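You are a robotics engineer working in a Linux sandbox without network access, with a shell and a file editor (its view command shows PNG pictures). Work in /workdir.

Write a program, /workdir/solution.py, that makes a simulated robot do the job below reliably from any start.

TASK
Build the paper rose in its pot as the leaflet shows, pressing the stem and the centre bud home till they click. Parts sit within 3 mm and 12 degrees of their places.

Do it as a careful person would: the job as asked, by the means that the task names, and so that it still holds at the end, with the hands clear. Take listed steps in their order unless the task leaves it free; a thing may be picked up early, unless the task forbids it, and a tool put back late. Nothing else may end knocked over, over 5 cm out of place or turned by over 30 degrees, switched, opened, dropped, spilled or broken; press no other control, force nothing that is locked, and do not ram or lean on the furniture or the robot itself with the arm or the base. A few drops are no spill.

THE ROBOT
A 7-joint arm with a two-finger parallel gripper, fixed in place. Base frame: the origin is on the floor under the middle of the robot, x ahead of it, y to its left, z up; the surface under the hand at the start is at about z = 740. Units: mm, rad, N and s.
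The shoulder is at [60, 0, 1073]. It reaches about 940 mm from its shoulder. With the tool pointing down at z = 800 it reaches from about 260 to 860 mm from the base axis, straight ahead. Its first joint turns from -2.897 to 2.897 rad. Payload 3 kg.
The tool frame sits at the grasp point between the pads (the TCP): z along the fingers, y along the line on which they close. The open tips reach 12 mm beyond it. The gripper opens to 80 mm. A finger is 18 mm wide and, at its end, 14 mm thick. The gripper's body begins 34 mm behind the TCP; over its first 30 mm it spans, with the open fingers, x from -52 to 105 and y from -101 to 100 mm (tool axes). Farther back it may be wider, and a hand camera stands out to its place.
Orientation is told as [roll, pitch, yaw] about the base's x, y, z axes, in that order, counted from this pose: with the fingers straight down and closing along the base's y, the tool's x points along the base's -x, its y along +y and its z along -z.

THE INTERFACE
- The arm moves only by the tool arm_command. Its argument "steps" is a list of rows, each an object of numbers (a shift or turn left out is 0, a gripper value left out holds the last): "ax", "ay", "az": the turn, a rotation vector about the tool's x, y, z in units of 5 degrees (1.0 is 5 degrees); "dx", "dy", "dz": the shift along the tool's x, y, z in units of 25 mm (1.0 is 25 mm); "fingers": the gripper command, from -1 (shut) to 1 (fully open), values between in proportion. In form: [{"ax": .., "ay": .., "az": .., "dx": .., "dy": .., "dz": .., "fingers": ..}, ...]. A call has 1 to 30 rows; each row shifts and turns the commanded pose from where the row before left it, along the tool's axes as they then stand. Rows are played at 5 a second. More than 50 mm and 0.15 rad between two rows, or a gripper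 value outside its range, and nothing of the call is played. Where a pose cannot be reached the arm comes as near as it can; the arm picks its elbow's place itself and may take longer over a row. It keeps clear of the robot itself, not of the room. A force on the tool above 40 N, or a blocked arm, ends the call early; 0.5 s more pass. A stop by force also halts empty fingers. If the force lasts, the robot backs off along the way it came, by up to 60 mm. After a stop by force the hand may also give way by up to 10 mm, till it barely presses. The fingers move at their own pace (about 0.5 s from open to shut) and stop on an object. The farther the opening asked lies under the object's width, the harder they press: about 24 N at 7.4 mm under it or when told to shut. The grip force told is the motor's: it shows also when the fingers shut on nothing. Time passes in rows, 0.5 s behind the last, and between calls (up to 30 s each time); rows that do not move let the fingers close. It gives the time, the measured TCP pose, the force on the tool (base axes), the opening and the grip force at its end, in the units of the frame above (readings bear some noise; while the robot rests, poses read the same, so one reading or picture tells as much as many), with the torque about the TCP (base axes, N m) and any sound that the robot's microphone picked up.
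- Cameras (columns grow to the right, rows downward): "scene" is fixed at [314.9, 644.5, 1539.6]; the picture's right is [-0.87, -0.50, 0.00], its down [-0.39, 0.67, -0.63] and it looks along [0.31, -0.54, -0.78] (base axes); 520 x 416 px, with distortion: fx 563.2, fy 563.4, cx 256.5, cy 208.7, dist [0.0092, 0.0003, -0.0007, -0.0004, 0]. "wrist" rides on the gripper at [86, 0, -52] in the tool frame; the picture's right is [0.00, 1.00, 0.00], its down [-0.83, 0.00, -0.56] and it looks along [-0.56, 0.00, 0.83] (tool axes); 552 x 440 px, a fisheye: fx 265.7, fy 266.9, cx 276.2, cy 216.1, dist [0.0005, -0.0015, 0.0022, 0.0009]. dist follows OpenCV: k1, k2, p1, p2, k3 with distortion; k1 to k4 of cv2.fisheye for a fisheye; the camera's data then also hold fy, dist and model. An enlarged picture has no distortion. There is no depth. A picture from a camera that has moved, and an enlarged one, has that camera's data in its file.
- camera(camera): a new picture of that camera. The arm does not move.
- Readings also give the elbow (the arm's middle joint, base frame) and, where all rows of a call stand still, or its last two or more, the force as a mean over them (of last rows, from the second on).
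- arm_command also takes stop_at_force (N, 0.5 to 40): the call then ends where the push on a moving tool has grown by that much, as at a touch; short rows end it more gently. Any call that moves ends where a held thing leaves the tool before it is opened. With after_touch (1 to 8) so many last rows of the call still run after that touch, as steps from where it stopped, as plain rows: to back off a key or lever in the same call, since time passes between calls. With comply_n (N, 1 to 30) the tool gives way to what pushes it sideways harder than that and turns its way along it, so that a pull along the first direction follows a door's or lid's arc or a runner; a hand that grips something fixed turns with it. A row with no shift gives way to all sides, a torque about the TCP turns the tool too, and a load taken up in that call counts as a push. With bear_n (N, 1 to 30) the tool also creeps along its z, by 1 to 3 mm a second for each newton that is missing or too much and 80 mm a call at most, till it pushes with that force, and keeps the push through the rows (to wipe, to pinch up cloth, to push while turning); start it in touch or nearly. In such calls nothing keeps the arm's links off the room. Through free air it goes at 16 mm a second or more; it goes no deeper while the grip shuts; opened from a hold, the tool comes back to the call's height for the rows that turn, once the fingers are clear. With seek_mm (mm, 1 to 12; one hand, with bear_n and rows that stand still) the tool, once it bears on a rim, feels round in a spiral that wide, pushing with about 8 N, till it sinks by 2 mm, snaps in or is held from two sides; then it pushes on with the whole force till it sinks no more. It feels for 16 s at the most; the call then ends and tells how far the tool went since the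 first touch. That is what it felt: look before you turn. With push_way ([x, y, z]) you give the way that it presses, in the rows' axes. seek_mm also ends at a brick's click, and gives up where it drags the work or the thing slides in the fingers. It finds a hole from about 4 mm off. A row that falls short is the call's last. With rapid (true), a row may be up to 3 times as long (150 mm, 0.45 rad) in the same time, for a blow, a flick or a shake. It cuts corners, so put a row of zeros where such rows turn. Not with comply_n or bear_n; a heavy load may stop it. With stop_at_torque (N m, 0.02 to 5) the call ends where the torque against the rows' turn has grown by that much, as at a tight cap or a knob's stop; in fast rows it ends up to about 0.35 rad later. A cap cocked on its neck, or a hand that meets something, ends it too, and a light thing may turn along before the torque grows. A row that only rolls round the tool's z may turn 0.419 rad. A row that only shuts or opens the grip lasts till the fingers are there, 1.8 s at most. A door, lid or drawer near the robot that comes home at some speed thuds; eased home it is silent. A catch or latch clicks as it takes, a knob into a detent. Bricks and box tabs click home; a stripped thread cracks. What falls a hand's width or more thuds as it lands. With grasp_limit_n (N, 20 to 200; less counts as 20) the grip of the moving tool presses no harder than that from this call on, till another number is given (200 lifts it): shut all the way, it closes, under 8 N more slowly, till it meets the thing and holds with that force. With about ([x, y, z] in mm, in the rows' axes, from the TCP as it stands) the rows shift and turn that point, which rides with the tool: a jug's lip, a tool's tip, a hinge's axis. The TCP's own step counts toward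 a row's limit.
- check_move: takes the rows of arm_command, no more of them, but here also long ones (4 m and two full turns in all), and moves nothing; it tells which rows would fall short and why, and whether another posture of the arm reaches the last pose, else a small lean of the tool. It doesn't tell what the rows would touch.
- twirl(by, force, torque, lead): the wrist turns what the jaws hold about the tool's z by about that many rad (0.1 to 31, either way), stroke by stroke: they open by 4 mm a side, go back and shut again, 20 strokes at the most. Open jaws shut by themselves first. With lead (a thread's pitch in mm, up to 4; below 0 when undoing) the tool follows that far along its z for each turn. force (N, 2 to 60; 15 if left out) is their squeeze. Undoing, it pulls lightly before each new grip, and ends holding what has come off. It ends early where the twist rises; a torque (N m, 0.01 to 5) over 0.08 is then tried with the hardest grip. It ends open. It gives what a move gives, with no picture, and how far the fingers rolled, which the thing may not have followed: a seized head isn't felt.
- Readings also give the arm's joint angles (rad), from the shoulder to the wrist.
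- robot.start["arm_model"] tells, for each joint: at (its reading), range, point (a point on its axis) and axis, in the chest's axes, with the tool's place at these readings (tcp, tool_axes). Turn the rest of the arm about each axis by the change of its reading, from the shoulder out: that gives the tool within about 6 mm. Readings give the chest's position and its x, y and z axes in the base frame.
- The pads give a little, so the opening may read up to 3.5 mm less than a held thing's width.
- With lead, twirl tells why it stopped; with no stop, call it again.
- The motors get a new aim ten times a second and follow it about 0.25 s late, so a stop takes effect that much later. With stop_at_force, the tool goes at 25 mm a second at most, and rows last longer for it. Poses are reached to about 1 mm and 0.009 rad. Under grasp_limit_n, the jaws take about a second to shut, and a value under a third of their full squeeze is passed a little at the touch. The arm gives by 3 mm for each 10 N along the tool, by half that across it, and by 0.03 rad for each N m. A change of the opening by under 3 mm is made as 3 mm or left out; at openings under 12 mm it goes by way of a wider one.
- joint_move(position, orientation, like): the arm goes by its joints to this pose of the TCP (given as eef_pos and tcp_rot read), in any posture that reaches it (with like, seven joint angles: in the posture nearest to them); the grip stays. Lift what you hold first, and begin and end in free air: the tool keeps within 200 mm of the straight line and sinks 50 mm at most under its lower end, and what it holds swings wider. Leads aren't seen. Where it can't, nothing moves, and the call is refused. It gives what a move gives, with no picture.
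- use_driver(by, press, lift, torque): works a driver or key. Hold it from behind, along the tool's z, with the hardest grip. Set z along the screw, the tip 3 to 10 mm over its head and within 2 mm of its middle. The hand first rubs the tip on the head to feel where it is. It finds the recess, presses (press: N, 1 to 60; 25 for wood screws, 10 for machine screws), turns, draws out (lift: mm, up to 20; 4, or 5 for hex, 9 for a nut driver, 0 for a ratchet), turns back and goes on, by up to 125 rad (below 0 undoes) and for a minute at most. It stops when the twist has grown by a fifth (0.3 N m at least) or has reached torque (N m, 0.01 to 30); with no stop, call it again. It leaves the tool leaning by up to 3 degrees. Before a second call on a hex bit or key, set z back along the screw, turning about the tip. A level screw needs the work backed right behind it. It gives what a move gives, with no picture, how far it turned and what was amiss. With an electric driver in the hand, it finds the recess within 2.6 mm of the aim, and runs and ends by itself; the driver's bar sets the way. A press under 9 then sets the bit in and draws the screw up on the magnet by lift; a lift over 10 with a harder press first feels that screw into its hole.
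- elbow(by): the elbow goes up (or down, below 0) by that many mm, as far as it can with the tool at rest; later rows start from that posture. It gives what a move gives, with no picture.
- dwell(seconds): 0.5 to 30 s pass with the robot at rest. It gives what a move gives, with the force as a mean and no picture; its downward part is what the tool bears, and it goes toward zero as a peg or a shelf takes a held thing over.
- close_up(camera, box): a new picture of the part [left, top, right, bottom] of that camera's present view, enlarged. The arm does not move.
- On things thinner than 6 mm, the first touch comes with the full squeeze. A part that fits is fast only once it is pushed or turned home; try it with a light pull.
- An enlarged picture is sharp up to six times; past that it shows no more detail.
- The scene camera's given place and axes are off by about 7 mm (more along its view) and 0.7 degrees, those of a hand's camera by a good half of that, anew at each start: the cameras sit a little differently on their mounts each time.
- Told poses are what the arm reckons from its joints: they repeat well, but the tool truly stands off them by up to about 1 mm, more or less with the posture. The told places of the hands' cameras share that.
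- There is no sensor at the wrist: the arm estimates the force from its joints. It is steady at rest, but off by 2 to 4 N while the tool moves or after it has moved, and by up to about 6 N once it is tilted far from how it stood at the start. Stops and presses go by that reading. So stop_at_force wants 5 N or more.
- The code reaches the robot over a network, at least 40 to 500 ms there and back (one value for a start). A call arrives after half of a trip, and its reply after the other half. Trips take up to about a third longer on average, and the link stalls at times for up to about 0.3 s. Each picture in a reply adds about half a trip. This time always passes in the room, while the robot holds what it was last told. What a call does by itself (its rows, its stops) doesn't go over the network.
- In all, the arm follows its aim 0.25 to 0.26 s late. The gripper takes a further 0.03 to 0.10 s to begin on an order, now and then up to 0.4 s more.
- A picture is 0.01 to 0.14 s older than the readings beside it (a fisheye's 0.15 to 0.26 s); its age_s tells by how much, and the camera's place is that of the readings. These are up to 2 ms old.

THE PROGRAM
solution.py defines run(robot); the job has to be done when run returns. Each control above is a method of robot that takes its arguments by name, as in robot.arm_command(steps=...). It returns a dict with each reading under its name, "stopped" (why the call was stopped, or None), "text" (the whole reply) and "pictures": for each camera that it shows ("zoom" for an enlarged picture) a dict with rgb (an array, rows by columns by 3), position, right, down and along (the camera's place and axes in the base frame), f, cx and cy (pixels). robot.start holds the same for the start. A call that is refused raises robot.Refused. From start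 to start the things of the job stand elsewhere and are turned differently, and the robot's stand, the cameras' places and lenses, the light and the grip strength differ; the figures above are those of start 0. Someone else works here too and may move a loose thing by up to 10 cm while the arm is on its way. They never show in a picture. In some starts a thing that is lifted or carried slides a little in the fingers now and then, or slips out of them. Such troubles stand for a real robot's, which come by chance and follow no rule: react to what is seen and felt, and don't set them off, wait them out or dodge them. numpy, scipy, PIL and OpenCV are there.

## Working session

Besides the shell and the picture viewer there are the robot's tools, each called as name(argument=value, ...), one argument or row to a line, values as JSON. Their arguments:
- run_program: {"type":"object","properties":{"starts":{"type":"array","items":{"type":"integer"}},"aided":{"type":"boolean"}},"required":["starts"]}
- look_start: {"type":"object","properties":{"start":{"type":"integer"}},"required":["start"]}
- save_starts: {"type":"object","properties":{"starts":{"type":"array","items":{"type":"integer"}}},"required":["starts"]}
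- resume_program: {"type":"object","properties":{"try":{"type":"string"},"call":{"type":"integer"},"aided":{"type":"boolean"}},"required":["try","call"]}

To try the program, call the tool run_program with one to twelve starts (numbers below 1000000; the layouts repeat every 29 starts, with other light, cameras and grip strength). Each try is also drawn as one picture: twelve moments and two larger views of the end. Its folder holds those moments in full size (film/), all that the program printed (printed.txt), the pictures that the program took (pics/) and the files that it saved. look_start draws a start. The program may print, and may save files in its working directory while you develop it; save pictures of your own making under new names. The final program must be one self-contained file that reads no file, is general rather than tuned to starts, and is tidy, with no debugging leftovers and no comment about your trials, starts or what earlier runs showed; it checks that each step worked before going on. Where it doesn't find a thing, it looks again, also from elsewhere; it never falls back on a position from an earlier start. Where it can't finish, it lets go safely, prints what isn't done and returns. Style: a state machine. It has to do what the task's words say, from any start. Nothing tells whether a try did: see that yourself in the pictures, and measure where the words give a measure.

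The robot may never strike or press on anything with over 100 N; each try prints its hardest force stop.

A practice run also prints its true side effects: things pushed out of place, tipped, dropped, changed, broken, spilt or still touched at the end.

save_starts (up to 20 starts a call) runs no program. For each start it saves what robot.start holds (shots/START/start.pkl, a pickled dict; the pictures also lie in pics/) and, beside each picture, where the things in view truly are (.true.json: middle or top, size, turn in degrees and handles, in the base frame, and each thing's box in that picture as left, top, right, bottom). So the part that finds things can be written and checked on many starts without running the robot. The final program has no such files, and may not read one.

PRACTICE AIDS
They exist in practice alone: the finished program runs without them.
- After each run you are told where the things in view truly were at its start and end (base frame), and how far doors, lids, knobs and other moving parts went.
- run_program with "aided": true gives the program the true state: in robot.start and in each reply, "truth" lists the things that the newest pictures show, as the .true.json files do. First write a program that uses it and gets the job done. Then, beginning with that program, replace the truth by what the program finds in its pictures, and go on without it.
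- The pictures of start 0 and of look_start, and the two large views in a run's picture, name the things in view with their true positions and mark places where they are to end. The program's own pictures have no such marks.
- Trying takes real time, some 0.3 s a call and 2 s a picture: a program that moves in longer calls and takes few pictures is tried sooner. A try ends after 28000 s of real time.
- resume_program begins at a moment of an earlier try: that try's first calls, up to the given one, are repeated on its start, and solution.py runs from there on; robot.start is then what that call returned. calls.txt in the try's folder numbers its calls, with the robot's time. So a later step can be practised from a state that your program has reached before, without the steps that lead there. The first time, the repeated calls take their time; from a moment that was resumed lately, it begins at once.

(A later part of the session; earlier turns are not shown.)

```bash
cd /workdir; cat src/m1_arm.py src/m2*.py
```

```text
"""Builds the paper rose in its pot, as the leaflet shows.

The program is a state machine (class Builder). It finds the board, the pot and the parts in its
pictures, fits a model of each part's shape to enlarged views, plans a grasp that is clear both
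where the part lies and over the stem, measures the part in the hand, threads it on and checks its
seat. Units are mm, rad, N and s. A pose is a 4 x 4 matrix; many functions take stacks of them.
"""
from copy import copy
from dataclasses import dataclass
from functools import cached_property
from itertools import product

import cv2
import numpy as np
from numpy import radians as rad
from numpy.linalg import inv, norm
from scipy import ndimage
from scipy.optimize import linear_sum_assignment
from scipy.spatial.transform import Rotation


class Setback(Exception):
    """A step did not work; the state machine tries again another way."""


# ---------------------------------------------------------------- geometry

UP = np.array([0.0, 0.0, 1.0])
HAND_DOWN = np.diag([-1.0, 1.0, -1.0])


def turn(vector):
    vector = np.array(vector, float)
    return Rotation.from_rotvec(vector.reshape(-1, 3)).as_matrix().reshape(vector.shape + (3,))


def turn_vector(rotation):
    flat = np.array(rotation).reshape(-1, 3, 3)
    return Rotation.from_matrix(flat).as_rotvec().reshape(rotation.shape[:-1])


def yawed(angle):
    return turn(np.multiply.outer(angle, UP))


def flipped(matrix):
    return np.swapaxes(matrix, -1, -2)


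def pose(rotation=np.eye(3), place=(0, 0, 0)):
    rotation, place = np.asarray(rotation), np.asarray(place, float)
    result = np.zeros(np.broadcast_shapes(rotation.shape[:-2], place.shape[:-1]) + (4, 4))
    result[..., :3, :3], result[..., :3, 3], result[..., 3, 3] = rotation, place, 1
    return result


def shifted(frame, shift):
    return pose(place=shift) @ frame


def carried(frame, points):
    """Points given in a frame, expressed in that frame's parent."""
    return np.asarray(points, float) @ flipped(frame[..., :3, :3]) + frame[..., None, :3, 3]


def place_of(frame, point):
    return frame[..., :3, :3] @ np.asarray(point, float) + frame[..., :3, 3]


def wrapped(angle, period=2 * np.pi):
    return (angle + period / 2) % period - period / 2


def angle_between(a, b):
    return norm(turn_vector(flipped(a[..., :3, :3]) @ b[..., :3, :3]), axis=-1)


def lean_and_yaw(rotation):
    """Splits a rotation into a yaw and the level turn vector that then leans the z axis."""
    axis = np.cross(UP, rotation[..., 2]) + [1e-12, 0, 0]
    size = norm(axis, axis=-1, keepdims=True)
    lean = axis / size * np.arctan2(size, rotation[..., 2:, 2])
    rest = flipped(turn(lean)) @ rotation
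    return lean, np.arctan2(rest[..., 1, 0], rest[..., 0, 0])


def tilt_of(frame):
    return np.arccos(np.clip(frame[..., 2, 2], -1, 1))


def tool_tilt(tool):
    return np.pi - tilt_of(tool)


def bearing(point):
    return np.arctan2(point[..., 1], point[..., 0])


def tool_coordinates(tool):
    """Place, lean and yaw of the tool, the yaw counted within the range of the wrist."""
    lean, yaw = lean_and_yaw(tool[..., :3, :3] @ HAND_DOWN)
    middle = bearing(tool[..., :3, 3]) + np.pi / 4
    return np.concatenate([tool[..., :3, 3], lean, (middle + wrapped(yaw - middle))[..., None]], -1)


def between(start, end, step=36.0):
    """Tool poses from just after start to end, at most one row apart."""
    a, b = tool_coordinates(start), tool_coordinates(end)
    if angle_between(start, end) < 0.3:
        b[6] = a[6] + wrapped(b[6] - a[6])
    turning = norm(b[3:6] - a[3:6]) + abs(b[6] - a[6])
    count = int(np.ceil(max(norm(b[:3] - a[:3]) / step, turning / 0.14, 1)))
    c = a + np.arange(1, count + 1)[:, None] / count * (b - a)
    return pose(turn(c[:, 3:6]) @ yawed(c[:, 6]) @ HAND_DOWN, c[:, :3])


# ---------------------------------------------------------------- the arm

class Arm:
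    """Moves the tool through poses and keeps the latest readings."""

    def __init__(self, robot):
        self.robot = robot
        self.model = {key: np.array(value, float) for key, value in robot.start["arm_model"].items()}
        self.chest = np.array(robot.start["chest position"], float)
        self.clicked = False
        self.read(robot.start)
        self.aim = self.tool.copy()
        self.resting = True

    def read(self, reply):
        rotation = Rotation.from_euler("xyz", reply["tcp_rot"]).as_matrix() @ HAND_DOWN
        self.tool = pose(rotation, reply["eef_pos"])
        self.width, self.squeeze = reply["width"], reply["grip_force"]
        self.joints = np.array(reply["joint angles"])
        self.clicked |= "snap" in reply["text"] or "click" in reply["text"]
        self.resting = False
        return reply

    def rows(self, poses):
        steps = inv(np.concatenate([self.aim[None], poses[:-1]])) @ poses
        turns = np.degrees(turn_vector(steps[:, :3, :3])) / 5
        turns[norm(turns, axis=1) < 1e-3] = 0
        names = ("ax", "ay", "az", "dx", "dy", "dz")
        return [dict(zip(names, row)) for row in np.c_[turns, steps[:, :3, 3] / 25].tolist()]

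    def follow(self, poses, **options):
        """Plays the poses as rows; returns True if a touch ended the move."""
        for first in range(0, len(poses), 30):
            part, start = poses[first:first + 30], self.aim
            reply = self.read(self.robot.arm_command(steps=self.rows(part), **options))
            self.aim = part[-1].copy()
            stopped = str(reply["stopped"] or "")
            if stopped or "out of reach" in reply["text"]:
                straight = angle_between(start, self.aim) < 1e-3
                self.aim = pose(start[:3, :3], self.tool[:3, 3]) if straight else self.tool.copy()
                if "force" in stopped and "stop_at_force" in options:
                    return True
                raise Setback("a move ended early: " + (stopped or "out of reach"))
        return False

    def move(self, goal, step=36.0):
        self.follow(between(self.aim, goal, step))

    def feel(self, goal, force, step=1.0):
        """Creeps straight to the goal; returns True if it met that force on the way."""
        return self.follow(between(self.aim, goal, step), stop_at_force=force)

    def swing(self, goal, posture):
        """Goes to the goal by the joints, in stages short enough to be direct, and arrives in that posture."""
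        stages = np.linspace(self.joints, posture, int(abs(posture - self.joints).max() / 1.3) + 2)[1:]
        for tool, joints in zip(np.r_[self.kinematics(stages)[0][:-1], goal[None]], stages):
            angles = Rotation.from_matrix(tool[:3, :3] @ HAND_DOWN).as_euler("xyz")
            reply = self.read(self.robot.joint_move(position=tool[:3, 3].tolist(), orientation=angles.tolist(),
                                                    like=joints.tolist()))
            self.aim = tool.copy()
            if reply["stopped"]:
                raise Setback(f"a move ended early: {reply['stopped']}")

    def settle(self):
        if not self.resting:
            self.read(self.robot.dwell(seconds=0.5))
            self.resting = True

    def move_exactly(self, goal):
        """Goes to the goal, then takes out most of the error with which it landed."""
        self.move(goal, 15)
        for _ in range(3):
            self.settle()
            error = goal[:3, 3] - self.tool[:3, 3]
            if norm(error[:2]) < 0.35:
                break
            self.move(shifted(self.aim, 0.7 * error))

    def set_opening(self, width, **options):
        row = {"fingers": float(np.clip(width / 40 - 1, -1, 1))}
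        self.read(self.robot.arm_command(steps=[row], **options))

    def is_holding(self):
        return self.width > 3 and self.squeeze > 2.5

    def can_follow(self, poses):
        """Asks the robot whether every pose of a path from the present one is in reach."""
        if not len(poses):
            return True
        picks = np.unique(np.linspace(0, len(poses) - 1, 30).round().astype(int))
        try:
            return "fall short" not in self.robot.check_move(steps=self.rows(poses[picks]))["text"]
        except self.robot.Refused:
            return False

    def kinematics(self, joints):
        """Tool poses, Jacobians (turns weighted as 200 mm a rad) and joint places for rows of joint angles."""
        frame, axes, points = pose(place=np.tile(self.chest, (len(joints), 1))), [], []
        for axis, point, change in zip(self.model["axis"], self.model["point"], (joints - self.model["at"]).T):
            axes.append(frame[:, :3, :3] @ axis)
            points.append(place_of(frame, point))
            rotation = turn(np.outer(change, axis))
            frame = frame @ pose(rotation, point - rotation @ point)
        tool = frame @ pose(self.model["tool_axes"].T, self.model["tcp"])
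        axes, points = np.stack(axes, 1), np.stack(points, 1)
        return tool, flipped(np.concatenate([np.cross(axes, tool[:, None, :3, 3] - points), 200 * axes], 2)), points

    def postures(self, tools, like=None):
        """Joint angles for each pose, with the elbow up or else near those given, and how awkward they are:
        0 if easy, infinite if the pose is out of reach or the forearm too near the table."""
        low, high = self.model["range"].T + [[0.1], [-0.1]]
        low[3] = 0.68
        joints = np.tile([0, 0.3, 0, 1.6, 0, 0.5, 0] if like is None else like, (len(tools), 1))
        if like is None:
            joints[:, 0] = bearing(tools[:, :3, 3])
            joints[:, 6] = np.clip(joints[:, 0] - tool_coordinates(tools)[:, 6], low[6], high[6])
        ease = np.array([1, 1, 0.05, 1, 1, 1, 1])
        for _ in range(24):
            tool, jacobian, points = self.kinematics(joints)
            twist = turn_vector(tools[:, :3, :3] @ flipped(tool[:, :3, :3]))
            error = np.c_[tools[:, :3, 3] - tool[:, :3, 3], 200 * twist]
            free = flipped(jacobian * ease)
            step = (free @ np.linalg.solve(jacobian @ free + 60 * np.eye(6), error[..., None]))[..., 0]
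            step /= np.maximum(1, abs(step).max(1, keepdims=True) / 0.35)
            joints = np.clip(joints + step, low, high)
        room = np.minimum(joints - low, high - joints).min(1)
        forearm = points[:, 3:6, 2].min(1) - TABLE_TOP
        cost = 30 * np.maximum(0, 0.3 - room) + 15 * abs(joints[:, 2]) + 0.3 * np.maximum(0, 150 - forearm)
        return joints, np.where((norm(error, axis=1) < 1.5) & (forearm > 115), cost, np.inf)

    def strain(self, tools):
        return self.postures(tools)[1] if len(tools) else np.zeros(0)


# ---------------------------------------------------------------- the cameras

class View:
    """A picture with its camera's pose and lens."""

    def __init__(self, picture):
        u, _, vt = np.linalg.svd(np.array([picture["right"], picture["down"], picture["along"]]).T)
        self.told = pose(u @ vt, picture["position"])
        self.camera = self.told
        self.rgb = np.asarray(picture["rgb"])
        self.size = np.array(self.rgb.shape[1::-1])
        self.focus = np.array([picture["f"], picture.get("fy", picture["f"])])
        self.centre = np.array([picture["cx"], picture["cy"]])
        self.fisheye = picture["dist"] if picture.get("model") == "fisheye" else None
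        self.blockers = np.zeros((0, 3, 3))

    @cached_property
    def smooth(self):
        return cv2.GaussianBlur(self.rgb.astype(np.float32), (0, 0), 0.8)

    @cached_property
    def edge_maps(self):
        """The strength of edges in eight directions, at half the picture's size."""
        small = cv2.pyrDown(self.smooth)
        level = cv2.GaussianBlur(small, (0, 0), 2) + 12
        down, right = [slope / level @ CONTRASTS for slope in np.gradient(small, axis=(0, 1))]
        contrast = np.array([norm(right * np.cos(way) + down * np.sin(way), axis=-1)
                             for way in np.arange(8) * np.pi / 8])
        return ndimage.gaussian_filter((contrast / (contrast + 0.06)) ** 2, (0, 0.7, 0.7))

    def behind(self, mesh):
        """The same picture, with a mesh that may hide things in it."""
        view = copy(self)
        view.blockers = np.r_[self.blockers, self.local(mesh[0])[mesh[1]]]
        return view

    def moved_to(self, camera):
        """The same picture, taken as seen from that pose."""
        view = copy(self)
        view.camera = camera
        return view

    def pixels(self, points):
        """The pixels of points that are given in the camera's own frame."""
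        if self.fisheye is None:
            return self.centre + self.focus * points[..., :2] / np.maximum(points[..., 2:], 1e-3)
        side = norm(points[..., :2], axis=-1, keepdims=True) + 1e-9
        angle = np.arctan2(side, points[..., 2:])
        angle = angle * (1 + sum(k * angle ** (2 * i + 2) for i, k in enumerate(self.fisheye)))
        return self.centre + self.focus * angle * points[..., :2] / side

    def local(self, points):
        return (points - self.camera[:3, 3]) @ self.camera[:3, :3]


def sampled(image, pixels):
    pixels = pixels.astype(np.float32)
    return cv2.remap(image, pixels[..., 0], pixels[..., 1], cv2.INTER_LINEAR, borderMode=cv2.BORDER_REPLICATE)


class Eye:
    """The wrist camera."""

    def __init__(self, arm):
        self.arm = arm
        self.lens = View(arm.robot.start["pictures"]["wrist"])
        self.mounts = [inv(arm.tool) @ self.lens.told]
        self.correction = np.eye(4)

    @property
    def mount(self):
        """The camera's pose in the tool frame, from all readings so far and the calibration."""
        mean = np.mean(self.mounts, 0)
        u, _, vt = np.linalg.svd(mean[:3, :3])
        return pose(u @ vt, mean[:3, 3]) @ self.correction

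    def view(self, picture):
        view = View(picture)
        self.mounts.append(inv(self.arm.tool) @ view.told)
        view.camera = view.told @ self.correction
        corners, triangles = joined([box_mesh(*box) for box in finger_boxes(self.arm.width)])
        return view.behind((carried(self.arm.tool, corners), triangles))

    def wide(self):
        self.arm.settle()
        return self.view(self.arm.robot.camera(camera="wrist")["pictures"]["wrist"])

    def zoom(self, point, radius):
        """An enlarged picture of the ball of that radius round the point."""
        self.arm.settle()
        local = place_of(inv(self.arm.tool @ self.mount), point)
        half = max(radius / norm(local) * self.lens.focus[0], 40)
        middle = np.clip(self.lens.pixels(local), half, self.lens.size - half)
        box = np.r_[middle - half, middle + half].clip(0, np.tile(self.lens.size, 2))
        return self.view(self.arm.robot.close_up(camera="wrist", box=box.tolist())["pictures"]["zoom"])


# ---------------------------------------------------------------- shapes

BORE = 3.35     # the radius of the hole by which a part goes on the stem


def sheet(points, closed=False):
    """Corners and triangles of a grid of points, closed into a tube if asked."""
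    rows, columns = points.shape[:2]
    i, j = np.meshgrid(np.arange(rows - 1), np.arange(columns - (not closed)), indexing="ij")
    k = (j + 1) % columns
    quads = np.stack([i * columns + j, i * columns + k, (i + 1) * columns + k, (i + 1) * columns + j], -1)
    quads = quads.reshape(-1, 4)
    return points.reshape(-1, 3), np.r_[quads[:, [0, 1, 2]], quads[:, [0, 2, 3]]]


def joined(meshes):
    starts = np.cumsum([0] + [len(corners) for corners, _ in meshes])
    return (np.concatenate([corners for corners, _ in meshes]),
            np.concatenate([triangles + start for (_, triangles), start in zip(meshes, starts)]))


def lathe(profile, count=20):
    angle = np.arange(count) * 2 * np.pi / count
    r, z = np.array(profile, float).T[..., None]
    return sheet(np.stack([r * np.cos(angle), r * np.sin(angle), z + 0 * angle], -1), closed=True)


def around(mesh, count):
    return [(mesh[0] @ yawed(k * 2 * np.pi / count).T, mesh[1]) for k in range(count)]


def box_mesh(low, high):
    corners = np.array(list(product(*zip(low, high))), float)
    quads = np.array([[0, 1, 3, 2], [4, 6, 7, 5], [0, 4, 5, 1], [2, 3, 7, 6], [0, 2, 6, 4], [1, 5, 7, 3]])
    return corners, np.r_[quads[:, [0, 1, 2]], quads[:, [0, 2, 3]]]


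def leaf(inner, outer, low, high, arch, width, bulge, count):
    along, across = np.linspace(0, 1, count)[:, None], np.array([-1.0, 0.0, 1.0])
    x = inner + (outer - inner) * along + 0 * across
    y = width * np.sin(np.pi * (0.02 + 0.975 * along) ** bulge) * across
    return sheet(np.stack([x, y, low + (high - low) * along + 4 * arch * along * (1 - along) + 0 * across], -1))


def cup(rim, disc, round2, round4, skew, flat, flare, span, belly, waist, foot, top):
    """Five overlapping petals round a disc with a hole."""
    u, v = np.linspace(-1, 1, 9), np.array([0, 0.2, 0.45, 0.75, 1])[:, None]
    z = foot + (top - round2 * u ** 2 - round4 * u ** 4 - foot) * v
    h = (z - foot) / (top - foot)
    r = disc + (rim - disc) * h * (1 + (1 - h) * (belly + waist * (1 - 2 * h)))
    r = r + v ** 0.5 * (skew * u + flat * u ** 2) + v ** 4 * flare * u ** 2
    petal = sheet(np.stack([r * np.cos(u * span), r * np.sin(u * span), z], -1))
    return around(petal, 5) + [lathe([(BORE, 0), (disc, 0), (disc, 2.5), (BORE, 2.5), (BORE, 0)])]


def tube(profile):
    """A turned part with a hole for the stem."""
    return lathe([(BORE, 0)] + profile + [(BORE, profile[-1][1]), (BORE, 0)])


def finger_boxes(opening):
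    """The fingers in the tool frame, each as the box of its tip and that of its wider root."""
    boxes = []
    for side in (-1, 1):
        for half, near, far, back, front in ((9, 0, 14.5, -7, 12), (10.5, 4, 27, -36, -7)):
            left, right = sorted(side * (opening / 2 + y) for y in (near, far))
            boxes.append(((-half, left, back), (half, right, front)))
    return boxes


HAND_BOXES = [((-32, -102, -100), (32, 102, -35)),      # body
              ((-52, -17, -90), (-32, 17, -43)),        # connector
              ((32, -15, -100), (105, 15, -56)),        # camera boom
              ((72, -17, -56), (90, 17, -44)),          # lens
              ((-50, -50, -270), (50, 50, -100))]       # wrist


def surface_points(boxes, spacing):
    points = []
    for low, high in boxes:
        grid = np.stack(np.meshgrid(*[np.linspace(a, b, int(np.ceil((b - a) / spacing)) + 1)
                                      for a, b in zip(low, high)]), -1).reshape(-1, 3)
        points.append(grid[((grid == low) | (grid == high)).any(1)])
    return np.concatenate(points)


class Shape:
    """A mesh with its edges. Only those between the `matched` heights are looked for in pictures."""

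    def __init__(self, meshes, matched=(-np.inf, np.inf)):
        self.corners, self.triangles = joined(meshes)
        faces = {}
        for face, (a, b, c) in enumerate(self.triangles.tolist()):
            for edge in ((a, b), (b, c), (c, a)):
                faces.setdefault(tuple(sorted(edge)), []).append(face)
        self.edges = np.array(list(faces))
        self.sides = np.array([(pair[0], pair[-1]) for pair in faces.values()])
        heights = self.corners[self.edges, 2]
        self.clean = ((heights >= matched[0]) & (heights <= matched[1])).all(1)
        a, b, c = self.corners[self.triangles].transpose(1, 0, 2)
        self.normals = np.cross(b - a, c - a)
        areas = norm(self.normals, axis=1) + 1e-12
        self.normals /= areas[:, None]
        self.creased = (self.normals[self.sides[:, 0]] * self.normals[self.sides[:, 1]]).sum(1) < 0.75
        self.middle = np.array([0, 0, (self.corners[:, 2].min() + self.corners[:, 2].max()) / 2])
        self.radius = norm(self.corners - self.middle, axis=1).max()
        random = np.random.default_rng(0)
        chosen = random.choice(len(areas), 1500, p=areas / areas.sum())
        self.points = (random.dirichlet([1, 1, 1], 1500)[..., None] * self.corners[self.triangles[chosen]]).sum(1)
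        self.points = np.r_[self.corners, self.points]

    def mesh_at(self, frame):
        return carried(frame, self.corners), self.triangles


@dataclass(eq=False)
class Part:
    name: str
    shape: Shape
    colour: str
    size: tuple             # length and breadth of its outline from above
    seat: float             # height of its base over the pot's rim when it is in place
    width: float            # across the place where it is gripped
    grip: tuple             # that place, with the fingers closing along y
    floor: float            # the fingers stay this far over its base
    period: float = 0       # the turn after which it looks the same; 0 if any does
    phase: float = 0        # yaw of a petal or leaf from the board's long side when it is in place
    pinch: float = 20       # the jaws are asked to close this far under its width; less where it dents or twists
    lifts: tuple = ()       # heights on its axis, with their widths, at which it can also be lifted
    clear_fit: float = 0.8  # the quality of a fit that leaves no doubt


def layer(name, colour, size, seat, width, floor, phase, pinch, *petal):
    return Part(name + " petal layer", Shape(cup(*petal)), colour, size, seat, width, (0, 0, 21), floor, FIFTH,
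                phase, pinch, ((16, width),), 0.63)


FIFTH = 2 * np.pi / 5
STEM_LENGTH, STEM_TOP, BUD_LENGTH = 98, 74, 32
STEM_MESH = lathe([(0.01, 0), (2.3, 0), (3, 1), (3, 72), (3, 97), (2.3, 98), (0.01, 98)], 16)
STEM_TIP = Shape([STEM_MESH], matched=(70, 99))
STEM = Part("stem", Shape([STEM_MESH]), "green", (100, 8), STEM_TOP - STEM_LENGTH, 6, (0, 0, 91), 70,
            lifts=((30, 6), (50, 6), (70, 6)))
SPRIG = Part("leaf sprig", Shape(around(leaf(4.86, 44, 8.2, 24.4, 0.8, 12, 0.83, 9), 2)
                                 + [tube([(6.5, 0), (6.5, 29.8)])]),
             "green", (88, 25), 0, 13, (0, 0, 27), 10, np.pi, lifts=((4, 13),))
CALYX = Part("calyx", Shape(around(leaf(9, 21.26, 18.64, 12.95, 0.26, 4, 0.85, 7), 5)
                            + [tube([(6.56, 0), (7, 7.63), (10.46, 16.72), (10.46, 19.7)])]),
             "green", (39, 35), 30, 41, (6.2, 0, 13), 2, FIFTH, pinch=7, lifts=((3, 14),))
LAYERS = [
    layer("white", "white", (62, 59), 50, 61, 9, 0, 7.4,
          30.81, 15.04, 4.44, 2.87, 0.29, 0.46, 0.84, 0.71, 1.03, 0.5, -0.59, 22.87),
    layer("cream", "cream", (55, 51), 53, 52, 10, FIFTH / 2, 6.4,
          26.55, 12.89, 3.59, 4.75, 0.33, 0.42, 0.88, 0.72, 0.99, 0.48, -0.55, 22.76),
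    layer("pale pink", "pink", (47, 43), 56, 44, 11, 0, 6.4,
          22.46, 10.83, 4.79, 2.45, 0.34, 0.07, 1.49, 0.7, 0.98, 0.84, 0.36, 22.98),
    layer("deep pink", "magenta", (40, 36), 59, 35.5, 12.5, FIFTH / 2, 6,
          18.22, 8.73, 3.87, 4.57, 0.21, 0.23, 1.63, 0.73, 0.92, 1.12, 0.59, 22.77),
    layer("red", "red", (31, 27), 62, 27.5, 14, 0, 6.5,
          13.94, 6.67, 2.83, 5.75, 0.32, 0.14, 1.58, 0.75, 0.74, 1.08, 1.18, 22.88)]
BUD_PROFILE = [(BORE, 9), (BORE, 0), (5.6, 0), (7.5, 4.95), (8.3, 11.1), (7.7, 18.5), (6, 18.6), (8, 21), (7.3, 25.5),
               (4.5, 30.5), (0.01, 30.5)]
BUD = Part("centre bud", Shape([lathe(BUD_PROFILE)], matched=(0, 18.55)), "red", (31, 18), 65, 17, (0, 0, 25), 16,
           lifts=((7, 17), (15, 17)))
PARTS = [STEM, SPRIG, CALYX] + LAYERS + [BUD]

POT = Shape([lathe([(37, -40), (43, -6.4), (45.9, -6.4), (45.9, 0.6), (42.2, 0.6), (42, -1.1), (5.5, -1.1), (3.3, -3.4),
                    (3.3, -20)], 40)])
TABLE_TOP, BOARD_SIZE, BOARD_THICKNESS, POT_HEIGHT = 740, np.array([600, 260]), 9, 50
POT_ON_BOARD, HOLDER_ON_BOARD = np.array([0, 40, POT_HEIGHT]), np.array([-105, 70, 0])
PEGS_ON_BOARD = [(-205, 58, 0), (125, 58, 0), (225, 58, 0), (-215, -50, 0), (-115, -50, 0), (30, -70, 0),
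                 (125, -50, 0), (225, -50, 0)]
```

```bash
cd /workdir; cat src/m3*.py src/m4*.py
```

```text
# ---------------------------------------------------------------- fitting shapes to enlarged pictures

CONTRASTS = np.array([[1 / 3, 1 / 3, 1 / 3], [1.3, -1.3, 0], [-0.65, -0.65, 1.3]], np.float32).T


def depths(view, pixels, triangles):
    """The depth of the first of the triangles (camera frame) at each pixel; huge where there is none."""
    rays = np.c_[(pixels - view.centre) / view.focus, np.ones(len(pixels))]
    duals = np.cross(np.roll(triangles, -1, 1), np.roll(triangles, -2, 1))
    duals /= (duals[:, 0] * triangles[:, 0]).sum(1)[:, None, None] + 1e-9
    a, b, c = rays @ duals.transpose(1, 2, 0)
    return 1 / np.where((a >= 0) & (b >= 0) & (c >= 0), a + b + c, 0).max(1, initial=1e-9)


class Outline:
    """Points on the edges that a shape shows in a view: their places, pixels, normals and weights."""

    def __init__(self, shape, frame, view, spacing=9):
        seen_from = inv(view.camera) @ frame
        corners = carried(seen_from, shape.corners)
        facing = (shape.normals @ seen_from[:3, :3].T * corners[shape.triangles[:, 0]]).sum(1) > 0
        one, other = shape.sides.T
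        chosen = np.flatnonzero(((one == other) | (facing[one] != facing[other]) | shape.creased) & shape.clean)
        ends = view.pixels(corners)[shape.edges[chosen]]
        runs = ends[:, 1] - ends[:, 0]
        marks = np.r_[0, np.cumsum(norm(runs, axis=1))]
        steps = np.linspace(0, len(chosen), int(min(marks[-1] / spacing, 900)) + 2)
        steps = np.interp(steps * marks[-1] / len(chosen), marks, np.arange(len(marks)))[1:-1]
        index = steps.astype(int)
        start, end = corners[shape.edges[chosen[index]]].transpose(1, 0, 2)
        local = start + (end - start) * (steps - index)[:, None]
        pixels, depth = view.pixels(local), local[:, 2]
        normals = runs[index] @ [[0, -1], [1, 0]] / norm(runs[index], axis=1, keepdims=True)

        far, near = -np.sort([-depths(view, pixels + side * normals, corners[shape.triangles])
                              for side in (1.2, -1.2)], 0)
        keep = (near > depth - 1.2) | ((far > depth + 1.5) & (near > depth - 4))
        keep &= (far > depth + 3) | shape.creased[chosen[index]]
        keep &= ((pixels > 6) & (pixels < view.size - 6)).all(1) & (depth > 10)
        for side in (4, -4):
            keep &= depths(view, pixels + side * normals, view.blockers) > depth
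        self.local, self.pixels, self.normals = local[keep], pixels[keep], normals[keep]
        self.weights = np.where(far[keep] > 1e8, 1, 0.36)
        self.scale = view.focus[0] / max(place_of(seen_from, shape.middle)[2], 10)

    def best_shift(self, view, reach):
        """The shift in pixels, up to `reach` mm, that lays the outline best on the picture's edges."""
        n = int(reach * self.scale / 2) + 1
        maps = np.pad(view.edge_maps, ((0, 0), (n, n), (n, n)))
        ways = np.round(bearing(self.normals) * 8 / np.pi).astype(int) % 8
        votes = np.zeros((2 * n + 1, 2 * n + 1))
        for way, (x, y) in zip(ways, np.round(self.pixels / 2).astype(int)):
            votes += maps[way, y:y + 2 * n + 1, x:x + 2 * n + 1]
        shifts = np.stack(np.meshgrid(*[np.arange(-n, n + 1)] * 2), -1).reshape(-1, 2)
        return 2.0 * shifts[np.argmax(votes.ravel() * (1 - 0.15 * (shifts ** 2).sum(1) / n ** 2))]

    def nearest_edges(self, view, spread):
        """How far along its normal each point finds an edge (pixels), and how sure that is (0 to 1)."""
        offsets = np.arange(-2.5 * spread - 1, 2.5 * spread + 1.1, 0.5)
        lines = self.pixels[:, None] + self.normals[:, None] * offsets[:, None]
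        along = self.normals[:, None] @ [[0, 1], [-1, 0]]
        profile = sum(sampled(view.smooth, lines + k * along) for k in (-3, -1.5, 0, 1.5, 3)) / 5
        slope = 2 * ndimage.gaussian_filter1d(profile, 2, axis=1, order=1)
        steep = norm(slope @ CONTRASTS, axis=2)
        contrast = norm(slope / (ndimage.gaussian_filter1d(profile, 4, axis=1) + 12) @ CONTRASTS, axis=2)
        peak = (steep[:, 1:-1] >= steep[:, :-2]) & (steep[:, 1:-1] > steep[:, 2:])
        sure = peak * (contrast / (contrast + 0.04))[:, 1:-1] ** 2
        i, k = np.arange(len(sure)), (sure * np.exp(-0.5 * (offsets[1:-1] / spread) ** 2)).argmax(1)
        a, b, c = steep[i, k], steep[i, k + 1], steep[i, k + 2]
        return offsets[k + 1] + np.clip(0.25 * (a - c) / np.minimum(a - 2 * b + c, -1e-9), -0.5, 0.5), sure[i, k]


class Fit:
    """The pose of a shape that best explains the edges in some views.

    `doubt` tells how far the first guess may be off: three shifts of the point at height `pivot` on
    the shape's axis, then three turns, in the axes in which the cameras' poses are given. With
    `mount_doubt` the camera's place on the hand is corrected too. `quality` is the share of the
    outline that lies on edges, in the worst view.
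    """

    def __init__(self, shape, guess, views, doubt, pivot=None, reach=4.0, mount_doubt=(1e-6,) * 6,
                 spreads=(None, 8, 6, 4, 3, 2, 2)):
        self.shape, self.guess, self.views = shape, guess, views
        self.pivot = place_of(guess, shape.middle if pivot is None else pivot * UP)
        self.doubt = np.r_[doubt, mount_doubt, np.full(3 * len(views), 0.25 if len(views) > 1 else 1e-6)]
        self.change = np.zeros(len(self.doubt))
        self.quality = 0.0
        for spread in spreads:
            if not self.improve(spread, reach):
                self.quality = 0.0
                break

    @property
    def frame(self):
        rotation = turn(self.change[3:6])
        return pose(rotation, self.pivot + self.change[:3] - rotation @ self.pivot) @ self.guess

    @property
    def correction(self):
        return pose(turn(self.change[9:12]), self.change[6:9])

    def improve(self, spread, reach):
        """One round of finding edges and moving the shape to them; False if too little of it shows."""
        rows, errors, weights, shares = [], [], [], []
        for number, view in enumerate(self.views):
            own = slice(12 + 3 * number, 15 + 3 * number)
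            view = view.moved_to(shifted(view.camera @ self.correction, self.change[own]))
            outline = Outline(self.shape, self.frame, view)
            if len(outline.weights) < 12:
                return False
            if spread:
                offsets, sure = outline.nearest_edges(view, spread)
            else:
                offsets, sure = outline.normals @ outline.best_shift(view, reach), 1
            local, normals = outline.local, outline.normals
            slopes = np.c_[normals, -(normals * local[:, :2]).sum(1) / local[:, 2]]
            outer = slopes @ view.camera[:3, :3].T
            levers = carried(view.camera, local) - self.pivot - self.change[:3]
            row = np.zeros((len(local), len(self.doubt)))
            row[:, :12] = np.c_[outer, np.cross(levers, outer), -slopes, -np.cross(local, slopes)]
            row[:, own] = -outer
            rows.append(row)
            errors.append(offsets * local[:, 2] / view.focus[0])
            weights.append(outline.weights * sure)
            on_edge = np.minimum(sure / 0.3, 1) * np.exp(-0.5 * (errors[-1] / 0.35) ** 2)
            shares.append(np.average(on_edge, weights=outline.weights))
        self.quality = min(shares)
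        rows, errors, weights = np.concatenate(rows), np.concatenate(errors), np.concatenate(weights) / 0.4 ** 2
        step = np.zeros(len(self.doubt))
        for _ in range(6):
            trust = weights / (1 + ((errors - rows @ step) / (0.07 * (spread or 100))) ** 2)
            normal = rows.T @ (rows * trust[:, None]) + np.diag(self.doubt ** -2)
            step = np.linalg.solve(normal, rows.T @ (trust * errors) - self.change / self.doubt ** 2)
        self.change = self.change + step
        return True


def silhouette(part, view, tint, target, shade):
    """The patch of the part's colour that an enlarged view shows at the target, or None.
    What is darker than most of it by more than `shade` (a logarithm) is left out."""
    red, blue, light = colours(cv2.GaussianBlur(view.rgb, (0, 0), 1.2 if part is SPRIG else 2), tint)
    mask = colour_mask(part.colour, red, blue)
    local = view.local(target)
    near = np.zeros(mask.shape, np.uint8)
    scale = view.focus[0] / local[2]
    cv2.circle(near, tuple(view.pixels(local).astype(int).tolist()), int(part.shape.radius * scale), 1, -1)
    near = near.astype(bool)
    if (mask & near).any():
        mask &= light > np.percentile(light[mask & near], 75) - shade
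    if part is SPRIG:
        labels, count = ndimage.label(ndimage.distance_transform_edt(~mask) < 2.5 * scale)
    else:
        thinnest = 0.5 if part is CALYX else 1.6
        core = ndimage.distance_transform_edt(mask) > thinnest * scale
        labels, count = ndimage.label(ndimage.distance_transform_edt(~core) < thinnest * scale + 1)
    areas = np.bincount(labels[near & mask], minlength=count + 1)[1:]
    if not count or areas.max() < 100 * scale ** 2:
        return None
    return ndimage.binary_fill_holes(mask & (labels == areas.argmax() + 1))


def all_rotations(period, count=300):
    """Rotations spread evenly over all that look different; the first ones stand upright."""
    index = np.arange(count)
    leans = np.arccos(1 - 2 * index / (count - 1))[:, None] * yawed(2.39996 * index)[..., 0]
    return (turn(leans)[:, None] @ yawed(np.arange(0, max(period, 0.1) - 1e-6, rad(9)))).reshape(-1, 3, 3)


def matched_frames(part, views, masks, target):
    """Poses of the part in all rotations, each laid on the silhouettes, and its misfit in mm."""
    rotations, ways = all_rotations(part.period), yawed(np.arange(24) * np.pi / 12)[:, :2, 0]
    frames = pose(rotations, target - rotations @ part.shape.middle)
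    corners = part.shape.corners[abs(norm(part.shape.corners[:, :2], axis=1) - BORE) > 0.01].astype(np.float32)
    rims = [cv2.convexHull(cv2.findNonZero(mask.astype(np.uint8)))[:, 0] for mask in masks]
    for _ in range(3):
        rows, errors, shown = [], [], []
        for view, rim in zip(views, rims):
            pixels = view.pixels(carried((inv(view.camera) @ frames).astype(np.float32), corners))
            outmost = rim[(rim @ ways.T).argmax(0)]
            scale = view.focus[0] / view.local(target)[2]
            slopes = np.c_[ways, -(ways * (outmost - view.centre) / view.focus).sum(1)]
            rows.append(slopes @ view.camera[:3, :3].T)
            errors.append(((outmost * ways).sum(1) - (ways @ flipped(pixels)).max(2)) / scale)
            shown.append((pixels, scale))
        errors = np.concatenate(errors, 1)
        frames = shifted(frames, errors @ np.linalg.pinv(np.concatenate(rows)).T)
    misfit = abs(errors).mean(1)
    for mask, (pixels, scale) in zip(masks, shown):
        outside = sampled(ndimage.distance_transform_edt(~mask).astype(np.float32), pixels) / scale
        misfit += 3 * outside.mean(1) / len(masks)
    return frames, misfit


def difference(part, a, b):
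    """The angle between poses of a part, up to its symmetry."""
    lean, yaw = lean_and_yaw(flipped(a[..., :3, :3]) @ b[..., :3, :3])
    return np.hypot(norm(lean, axis=-1), wrapped(yaw, part.period) if part.period else 0)


def roughness(part, frame, views, height):
    """How strong the edges are that the views show at that height of the part's axis."""
    spots = carried(frame, np.array(list(product((-2.5, 0, 2.5), repeat=3))) + height * UP)[None]
    return np.mean([sampled(view.edge_maps.max(0), view.pixels(view.local(spots)) / 2).mean() for view in views])


def pose_on_table(part, views, tint, target, levels):
    """The fit of a loose part to two views, or None. It is likely to rest between those two levels."""

    def floating(frames):
        lowest = (frames[..., 2, :3] @ part.shape.corners.T).min(-1) + frames[..., 2, 3]
        return np.clip(np.maximum(levels[0] - lowest, lowest - levels[1]) - 1.5, 0, 5)

    def merit(fit):
        frills = roughness(part, fit.frame, views, 24) - roughness(part, fit.frame, views, 9) if part is BUD else 0
        return fit.quality - 0.02 * floating(fit.frame) + frills

    fits = []
    for shade in (0.55, 9, 0.3) if part.colour == "white" else (9, 0.55):
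        masks = [silhouette(part, view, tint, target, shade) for view in views]
        if any(mask is None for mask in masks):
            continue
        frames, misfit = matched_frames(part, views, masks, target)
        misfit += 0.1 * floating(frames)
        for _ in range(7):
            frame = frames[misfit.argmin()]
            misfit[difference(part, frame, frames) < rad(20)] = np.inf
            fits.append(Fit(part.shape, frame, views, [3, 3, 3, 0.2, 0.2, 0.2], spreads=(12, 8, 6, 4, 3, 2, 2)))
        if max(fit.quality for fit in fits) > part.clear_fit:
            break
    return max(fits, key=merit, default=None)


# ---------------------------------------------------------------- the work site

CELL = 2.0
MAP_LOW, MAP_HIGH = np.array([-560, -520]), np.array([560, 440])
MAP_X, MAP_Y = np.meshgrid(*[np.arange(a, b + 1, CELL) for a, b in zip(MAP_LOW, MAP_HIGH)])
ON_BOARD = (abs(MAP_X) <= BOARD_SIZE[0] / 2) & (abs(MAP_Y) <= BOARD_SIZE[1] / 2)


def greenness(rgb):
    light = np.log(rgb.astype(np.float32) + 4)
    return np.clip(light[..., 1] - np.maximum(light[..., 0], light[..., 2]), -0.06, 0.1)


def find_rectangle(green, cell, angles):
    """The board in a top view of greenness: contrast of its outline, middle (cells), angle."""
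    best = (-np.inf, None, None)
    middle = (np.array(green.shape[::-1]) - 1) / 2

    def total(image, grown):
        size = tuple(int(n) | 1 for n in np.round((BOARD_SIZE + 2 * grown) / cell))
        return cv2.boxFilter(image, -1, size, normalize=False, borderType=cv2.BORDER_CONSTANT)

    for angle in angles:
        warp = cv2.getRotationMatrix2D(tuple(middle), np.degrees(angle), 1)
        image = cv2.warpAffine(green, warp, green.shape[::-1])
        contrast = (total(image, 16) - 2 * total(image, 0) + total(image, -16)) * cell ** 2
        _, peak, _, spot = cv2.minMaxLoc(contrast / (32 * BOARD_SIZE.sum()))
        if peak > best[0]:
            best = (peak, cv2.invertAffineTransform(warp) @ [*spot, 1], angle)
    return best


def board_from_afar(views, height):
    """A first pose of the board from pictures of the whole table, or None."""
    x, y = np.meshgrid(np.arange(-200, 1400, 4.0), np.arange(-1200, 1200, 4.0))
    points = np.stack([x, y, np.full_like(x, height)], -1)
    green, count = np.zeros(x.shape, np.float32), np.zeros(x.shape, np.float32)
    for view in views:
        pixels, seen = view_of(view, points)
        green += seen * greenness(sampled(view.rgb, pixels))
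        count += seen
    contrast, spot, angle = find_rectangle(green / np.maximum(count, 1), 4, rad(np.arange(0, 180, 2.5)))
    if contrast < 0.05:
        return None
    place = points[0, 0] + np.r_[4 * spot, 0]
    facing_away = (yawed(angle)[:, 1] @ place) > 0
    return pose(yawed(angle + np.pi * (not facing_away)), place)


def view_of(view, points):
    """The pixels of points, and which of them lie in the picture and clear of the hand."""
    local = view.local(points)
    pixels = view.pixels(local)
    free = np.zeros(view.size[::-1], np.uint8)
    free[3:-3, 3:-3] = 255
    for triangle in view.blockers:
        corners = view.pixels(triangle).round().astype(np.int32)
        cv2.fillConvexPoly(free, corners, 0)
        cv2.polylines(free, [corners], True, 0, 25)
    seen = (sampled(free, pixels) == 255) & (local[..., 2] > 0.52 * norm(local, axis=-1))
    if len(view.blockers):
        seen &= local[..., 1] < 0.65 * local[..., 2]
    return pixels, seen


def colours(rgb, tint):
    """Redness and blueness against the board's own colour, and brightness, all as logarithms."""
    rgb = rgb.astype(np.float32) + 4
    light = np.log(rgb)
    return light[..., 0] - light[..., 1] - tint[0], light[..., 2] - light[..., 1] - tint[1], np.log(rgb.mean(-1))


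def colour_mask(colour, red, blue):
    if colour == "green":
        return (red < -0.17) & (blue < -0.48)
    if colour == "white":
        return (red > -0.04) & (red < 0.2) & (blue < -0.06) & (blue > -0.28)
    if colour == "cream":
        return (red > 0) & (red < 0.5) & (blue < -0.28)
    return (red > (0.25 if colour == "pink" else 0.55)) & (blue > -0.25)


@dataclass
class Blob:
    """A patch of one colour in a top view that may be a part."""
    colour: str
    place: np.ndarray
    size: np.ndarray
    heading: float
    hue: tuple
    doubt: float
    steepness: float

    def frame(self, part, board):
        """A rough pose of the part if this is it: upright, but for a stem, which cannot stand."""
        rotation = board[:3, :3] @ yawed(self.heading) @ turn([0, rad(90) * (part is STEM), 0])
        return pose(rotation, self.place - rotation @ part.shape.middle)

    def mismatch(self, part):
        red, blue = self.hue
        if self.colour != (part.colour if part.colour in ("green", "white", "cream") else "pink"):
            return 100.0
        hue = {"pink": max(red - 0.65, 0) / 0.1, "magenta": max(0.27 * red + 0.08 - blue, 0.8 - red, 0) / 0.1,
               "red": max(blue - 0.25 * red, 0.8 - red, 0) / 0.1}.get(part.colour, 0)
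        sizes = [part.size] + [(20, 18)] * (part is BUD)
        size = min(norm(np.log(self.size / size) / [0.14, 0.2]) for size in sizes)
        return min(np.hypot(size, hue) + self.doubt, 100.0)


class TopView:
    """A wide picture, redrawn over the map at the height of the board's top."""

    def __init__(self, view, board):
        self.view = view
        self.points = carried(board, np.stack([MAP_X, MAP_Y, 0 * MAP_X], -1))
        pixels, self.seen = view_of(view, self.points)
        self.rgb = sampled(view.rgb, pixels)
        rays = view.camera[:3, 3] - self.points
        self.steepness = self.seen * rays[..., 2] / norm(rays, axis=-1)

    def tint(self):
        red, blue, _ = colours(self.rgb[self.seen & ON_BOARD], (0, 0))
        return np.median(red), np.median(blue)

    def read_colours(self, tint):
        """Marks what is bare mat or bare board."""
        self.red, self.blue, light = colours(self.rgb, tint)
        grain = 3 * np.exp(-light)
        mat = np.hypot(self.red + 0.26, self.blue + 0.2) < 0.11 + grain
        level = np.clip(40 * (light - 0.5 * mat), 0, 255).astype(np.uint8)
        self.bright = level - cv2.medianBlur(level, 61).astype(float) > 40 * 0.3
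        grey = np.hypot(self.red, self.blue) < 0.13 + grain
        board = grey & ON_BOARD & ~(self.bright & (self.blue < -0.05))
        edge = ndimage.binary_dilation(ON_BOARD, iterations=3) & ~ndimage.binary_erosion(ON_BOARD, iterations=3)
        mixed = edge & (self.red < 0.1) & (abs(self.blue - 0.77 * self.red) < 0.11)
        self.bare = mat | board | mixed

    def blobs(self):
        for colour in ("green", "white", "cream", "pink"):
            mask = colour_mask(colour, self.red, self.blue) & (self.steepness > 0.55)
            if colour == "white":
                mask = ndimage.binary_closing(mask & ~self.bare, iterations=2)
            if colour != "green":
                mask = ndimage.binary_opening(mask, iterations=2)
            labels, _ = ndimage.label(ndimage.binary_dilation(mask, iterations=1 + (colour == "green")))
            for index, box in enumerate(ndimage.find_objects(labels), 1):
                box = tuple(slice(max(side.start - 5, 0), side.stop + 5) for side in box)
                grown = labels[box] == index
                own = grown & mask[box]
                if not 25 < own.sum() < 2000:
                    continue
                ring = ndimage.binary_dilation(grown, iterations=4) & ~ndimage.binary_dilation(grown, iterations=1)
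                doubt = 6 * (~self.bare[box][ring]).mean() + 6 * (~self.seen[box][ring]).mean()
                cells = np.c_[MAP_X[box][own], MAP_Y[box][own]]
                axes = np.linalg.eigh(np.cov(cells.T))[1][:, ::-1]
                steepness = self.steepness[box][own].mean()
                place = self.points[box][own].mean(0)
                ray = self.view.camera[:3, 3] - place
                place = place + ray / ray[2] * (12 - BOARD_THICKNESS * (not ON_BOARD[box][own].any()))
                yield Blob(colour, place, np.ptp(cells @ axes, axis=0) + 1, bearing(axes[:, 0]),
                           (np.median(self.red[box][own]), np.median(self.blue[box][own])), doubt, steepness)


def leaflet_edge(covered):
    """The ends of the leaflet's foot: the longest straight front of what stands behind the board, or None."""
    behind = ndimage.binary_opening(covered & (MAP_Y > BOARD_SIZE[1] / 2 + 4), np.ones((15, 3)))
    x, y = MAP_X[0], np.where(behind.any(0), MAP_Y[behind.argmax(0), 0], np.nan)
    best = []
    for i in range(0, len(x) - 100, 5):
        slope = (y[i + 100] - y[i]) / (x[i + 100] - x[i])
        on_line = abs(y[i] + slope * (x - x[i]) - y) < 4
        runs, _ = ndimage.label(ndimage.binary_closing(on_line, iterations=12) | on_line)
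        chosen = np.flatnonzero(on_line & (runs == runs[i]))
        best = max(best, chosen, key=len)
    if len(best) * CELL < 280:
        return None
    ends = x[best[[0, -1]]]
    return np.c_[ends, np.polyval(np.polyfit(x[best], y[best], 1), ends)]


class Site:
    """The board's pose and a map of heights over it, for keeping the hand clear of things."""

    def __init__(self, board):
        self.board, self.loose, self.placed = board, {}, {}
        self.set_board(board)
        self.leaflet = np.array([[-280.0, 150], [280, 150]])
        self.clutter = np.zeros_like(MAP_X)
        self.covered = np.zeros_like(ON_BOARD)
        self.tint = np.zeros(2)

    def set_board(self, board):
        self.placed = {part: board @ inv(self.board) @ frame for part, frame in self.placed.items()}
        self.board = board
        self.pot = pose(board[:3, :3], place_of(board, POT_ON_BOARD))

    def trace_board(self, views):
        """Improves the board's pose from wide pictures taken over it."""
        tops = [TopView(view, self.board) for view in views]
        weights = [top.steepness ** 8 for top in tops]
        green = sum(greenness(top.rgb) * weight for top, weight in zip(tops, weights)) / (sum(weights) + 1e-9)
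        contrast, spot, angle = find_rectangle(green.astype(np.float32), CELL, rad(np.arange(-5, 5.1, 0.5)))
        if contrast < 0.05:
            raise Setback("the board is not where it seemed to be")
        self.set_board(self.board @ pose(yawed(angle), np.r_[MAP_LOW + CELL * spot, 0]))

    def survey(self, views):
        """Maps the leaflet and other clutter from wide pictures; returns the blobs that may be parts."""
        tops = [TopView(view, self.board) for view in views]
        self.tint = np.array(max(tops, key=lambda top: top.steepness[ON_BOARD].sum()).tint())
        for top in tops:
            top.read_colours(self.tint)
        steep = np.array([top.steepness > 0.55 for top in tops])
        self.covered = steep.any(0) & ~(steep & [top.bare for top in tops]).any(0)
        edge = leaflet_edge(self.covered)
        if edge is not None:
            self.leaflet = edge
        blobs = []
        found = [blob for top in tops for blob in top.blobs() if not self.is_rose(blob, top.view)]
        for blob in sorted(found, key=lambda blob: blob.doubt - 8 * blob.steepness):
            if all(norm((blob.place - other.place)[:2]) > 22 or blob.colour != other.colour for other in blobs):
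                blobs.append(blob)
        return blobs

    def is_rose(self, blob, view):
        """Whether the line of sight to the blob passes through the pot or what stands in it."""
        ray = view.camera[:3, 3] - blob.place
        top = 90 if self.placed else 0
        heights = self.pot[2, 3] + np.linspace(-POT_HEIGHT + 10, top, 12) - blob.place[2]
        offsets = norm((blob.place + np.outer(heights / ray[2], ray) - self.pot[:3, 3])[:, :2], axis=1)
        return (offsets < np.where(heights < POT_HEIGHT, 44, 5 + 26 * (len(self.placed) > 3))).any()

    def map_clutter(self):
        """Gives heights to all that the survey saw, but for the parts and fixtures that have their own."""
        covered = self.covered & (self.distances(self.pot[:3, 3]) > 62 + 25 * bool(self.placed))
        covered &= ~ndimage.binary_dilation(np.isfinite(self.leaflet_heights()), iterations=3)
        for part, frame in self.loose.items():
            covered &= self.distances(place_of(frame, part.shape.middle)) > min(part.size[0], 88) / 2 + 7
        covered = ndimage.binary_opening(covered, np.ones((2, 2)))
        depth = ndimage.distance_transform_edt(covered) * CELL
        self.clutter = np.where(covered, np.clip(1.5 * depth + 4, 11, 85), 0)

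    def on_board(self, point):
        return place_of(inv(self.board), point)

    def distances(self, point):
        x, y, _ = self.on_board(point)
        return np.hypot(MAP_X - x, MAP_Y - y)

    def leaflet_heights(self):
        start, end = self.leaflet
        x, y = (end - start) / norm(end - start)
        along = (MAP_X - start[0]) * x + (MAP_Y - start[1]) * y
        behind = (MAP_Y - start[1]) * x - (MAP_X - start[0]) * y
        inside = (along > -8) & (along < norm(end - start) + 8) & (behind > -4) & (behind < 210)
        return np.where(inside, np.minimum(3.2 * (behind + 4), 265), -np.inf)

    def heights(self, without=()):
        """Heights over the board's top of all that stands there, but for some parts."""
        heights = np.where(ON_BOARD, 0.0, -BOARD_THICKNESS) + self.clutter
        heights = np.maximum(heights, self.leaflet_heights())
        heights[self.distances(place_of(self.board, HOLDER_ON_BOARD)) < 13] = 21
        for peg in PEGS_ON_BOARD:
            heights[self.distances(place_of(self.board, peg)) < 3.5] = 8
        for radius, top in ((50, 12), (47, POT_HEIGHT)):
            heights[self.distances(self.pot[:3, 3]) < radius] = top
        for part, frame in {**self.loose, **self.placed}.items():
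            if part not in without:
                points = carried(inv(self.board) @ frame, part.shape.points)
                np.maximum.at(heights, self.cells(points), points[:, 2])
        return heights.astype(np.float32)

    def levels(self, point, radius):
        """The lowest and the highest bare surface within that radius of the point."""
        on_board = ON_BOARD[self.distances(point) < radius]
        return self.board[2, 3] - BOARD_THICKNESS * np.array([not on_board.all(), not on_board.any()])

    def rested(self, part, frame):
        """The pose of a part, raised if it seems to sink a little into the table or the board."""
        points = carried(inv(self.board) @ frame, part.shape.corners)
        on_board = (abs(points[:, :2]) < BOARD_SIZE / 2 - 3).all(1)
        sunk = -(points[:, 2] + BOARD_THICKNESS * ~on_board).min()
        return shifted(frame, sunk * UP) if 0 < sunk < 3 else frame

    def stem(self):
        return self.placed[STEM] if self.placed else self.loose[STEM]

    def mouth(self):
        """Where the next part begins to go on: the stem's tip, or the hole in the pot."""
        if self.placed:
            return place_of(self.placed[STEM], STEM_LENGTH * UP)
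        return self.pot[:3, 3] - 3 * UP

    def is_on_stem(self, frame):
        return norm((frame[:3, 3] - self.mouth())[:2]) < 5

    def home(self, part):
        return pose(self.pot[:3, :3] @ yawed(part.phase), np.r_[self.mouth()[:2], self.pot[2, 3] + part.seat])

    def before_last(self):
        """The site as it will be when all parts but the last are in place."""
        site = copy(self)
        site.placed = {part: self.home(part) for part in PARTS[:-1]}
        site.loose = {}
        return site

    def rose(self, without=()):
        """The mesh of the pot and of what is in place on it."""
        meshes = [part.shape.mesh_at(frame) for part, frame in self.placed.items() if part not in without]
        return joined(meshes + [POT.mesh_at(self.pot)] * (POT not in without))

    def rose_points(self):
        return np.concatenate([carried(self.pot, POT.corners)]
                              + [carried(frame, part.shape.points[:900]) for part, frame in self.placed.items()])

    @staticmethod
    def cells(points):
        index = np.clip((points[..., :2] - MAP_LOW) / CELL + 0.5, 0, (MAP_HIGH - MAP_LOW) / CELL).astype(np.intp)
        return index[..., 1], index[..., 0]


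class Room:
    """Free space at one moment, at a tight and at a wide berth."""

    def __init__(self, site, without=()):
        self.site = site
        self.bare = site.heights(without)
        self.tight, self.wide = [cv2.dilate(self.bare, cv2.getStructuringElement(cv2.MORPH_ELLIPSE, (n, n)))
                                 for n in (3, 13)]

    def gap(self, frames, points, heights):
        """For each frame, the least height of the points that it carries over the map."""
        frames = (inv(self.site.board) @ frames).astype(np.float32)
        gaps = []
        for first in range(0, len(frames), 200):
            local = carried(frames[first:first + 200], points)
            gaps.append((local[..., 2] - heights[self.site.cells(local)]).min(1))
        return np.concatenate(gaps) if gaps else np.zeros(0)


BODY_POINTS = np.r_[surface_points(HAND_BOXES[:4], 7), surface_points(HAND_BOXES[4:], 17)]


def hand_points(*openings):
    return np.concatenate([BODY_POINTS] + [surface_points(finger_boxes(opening), 3.7) for opening in openings])
```

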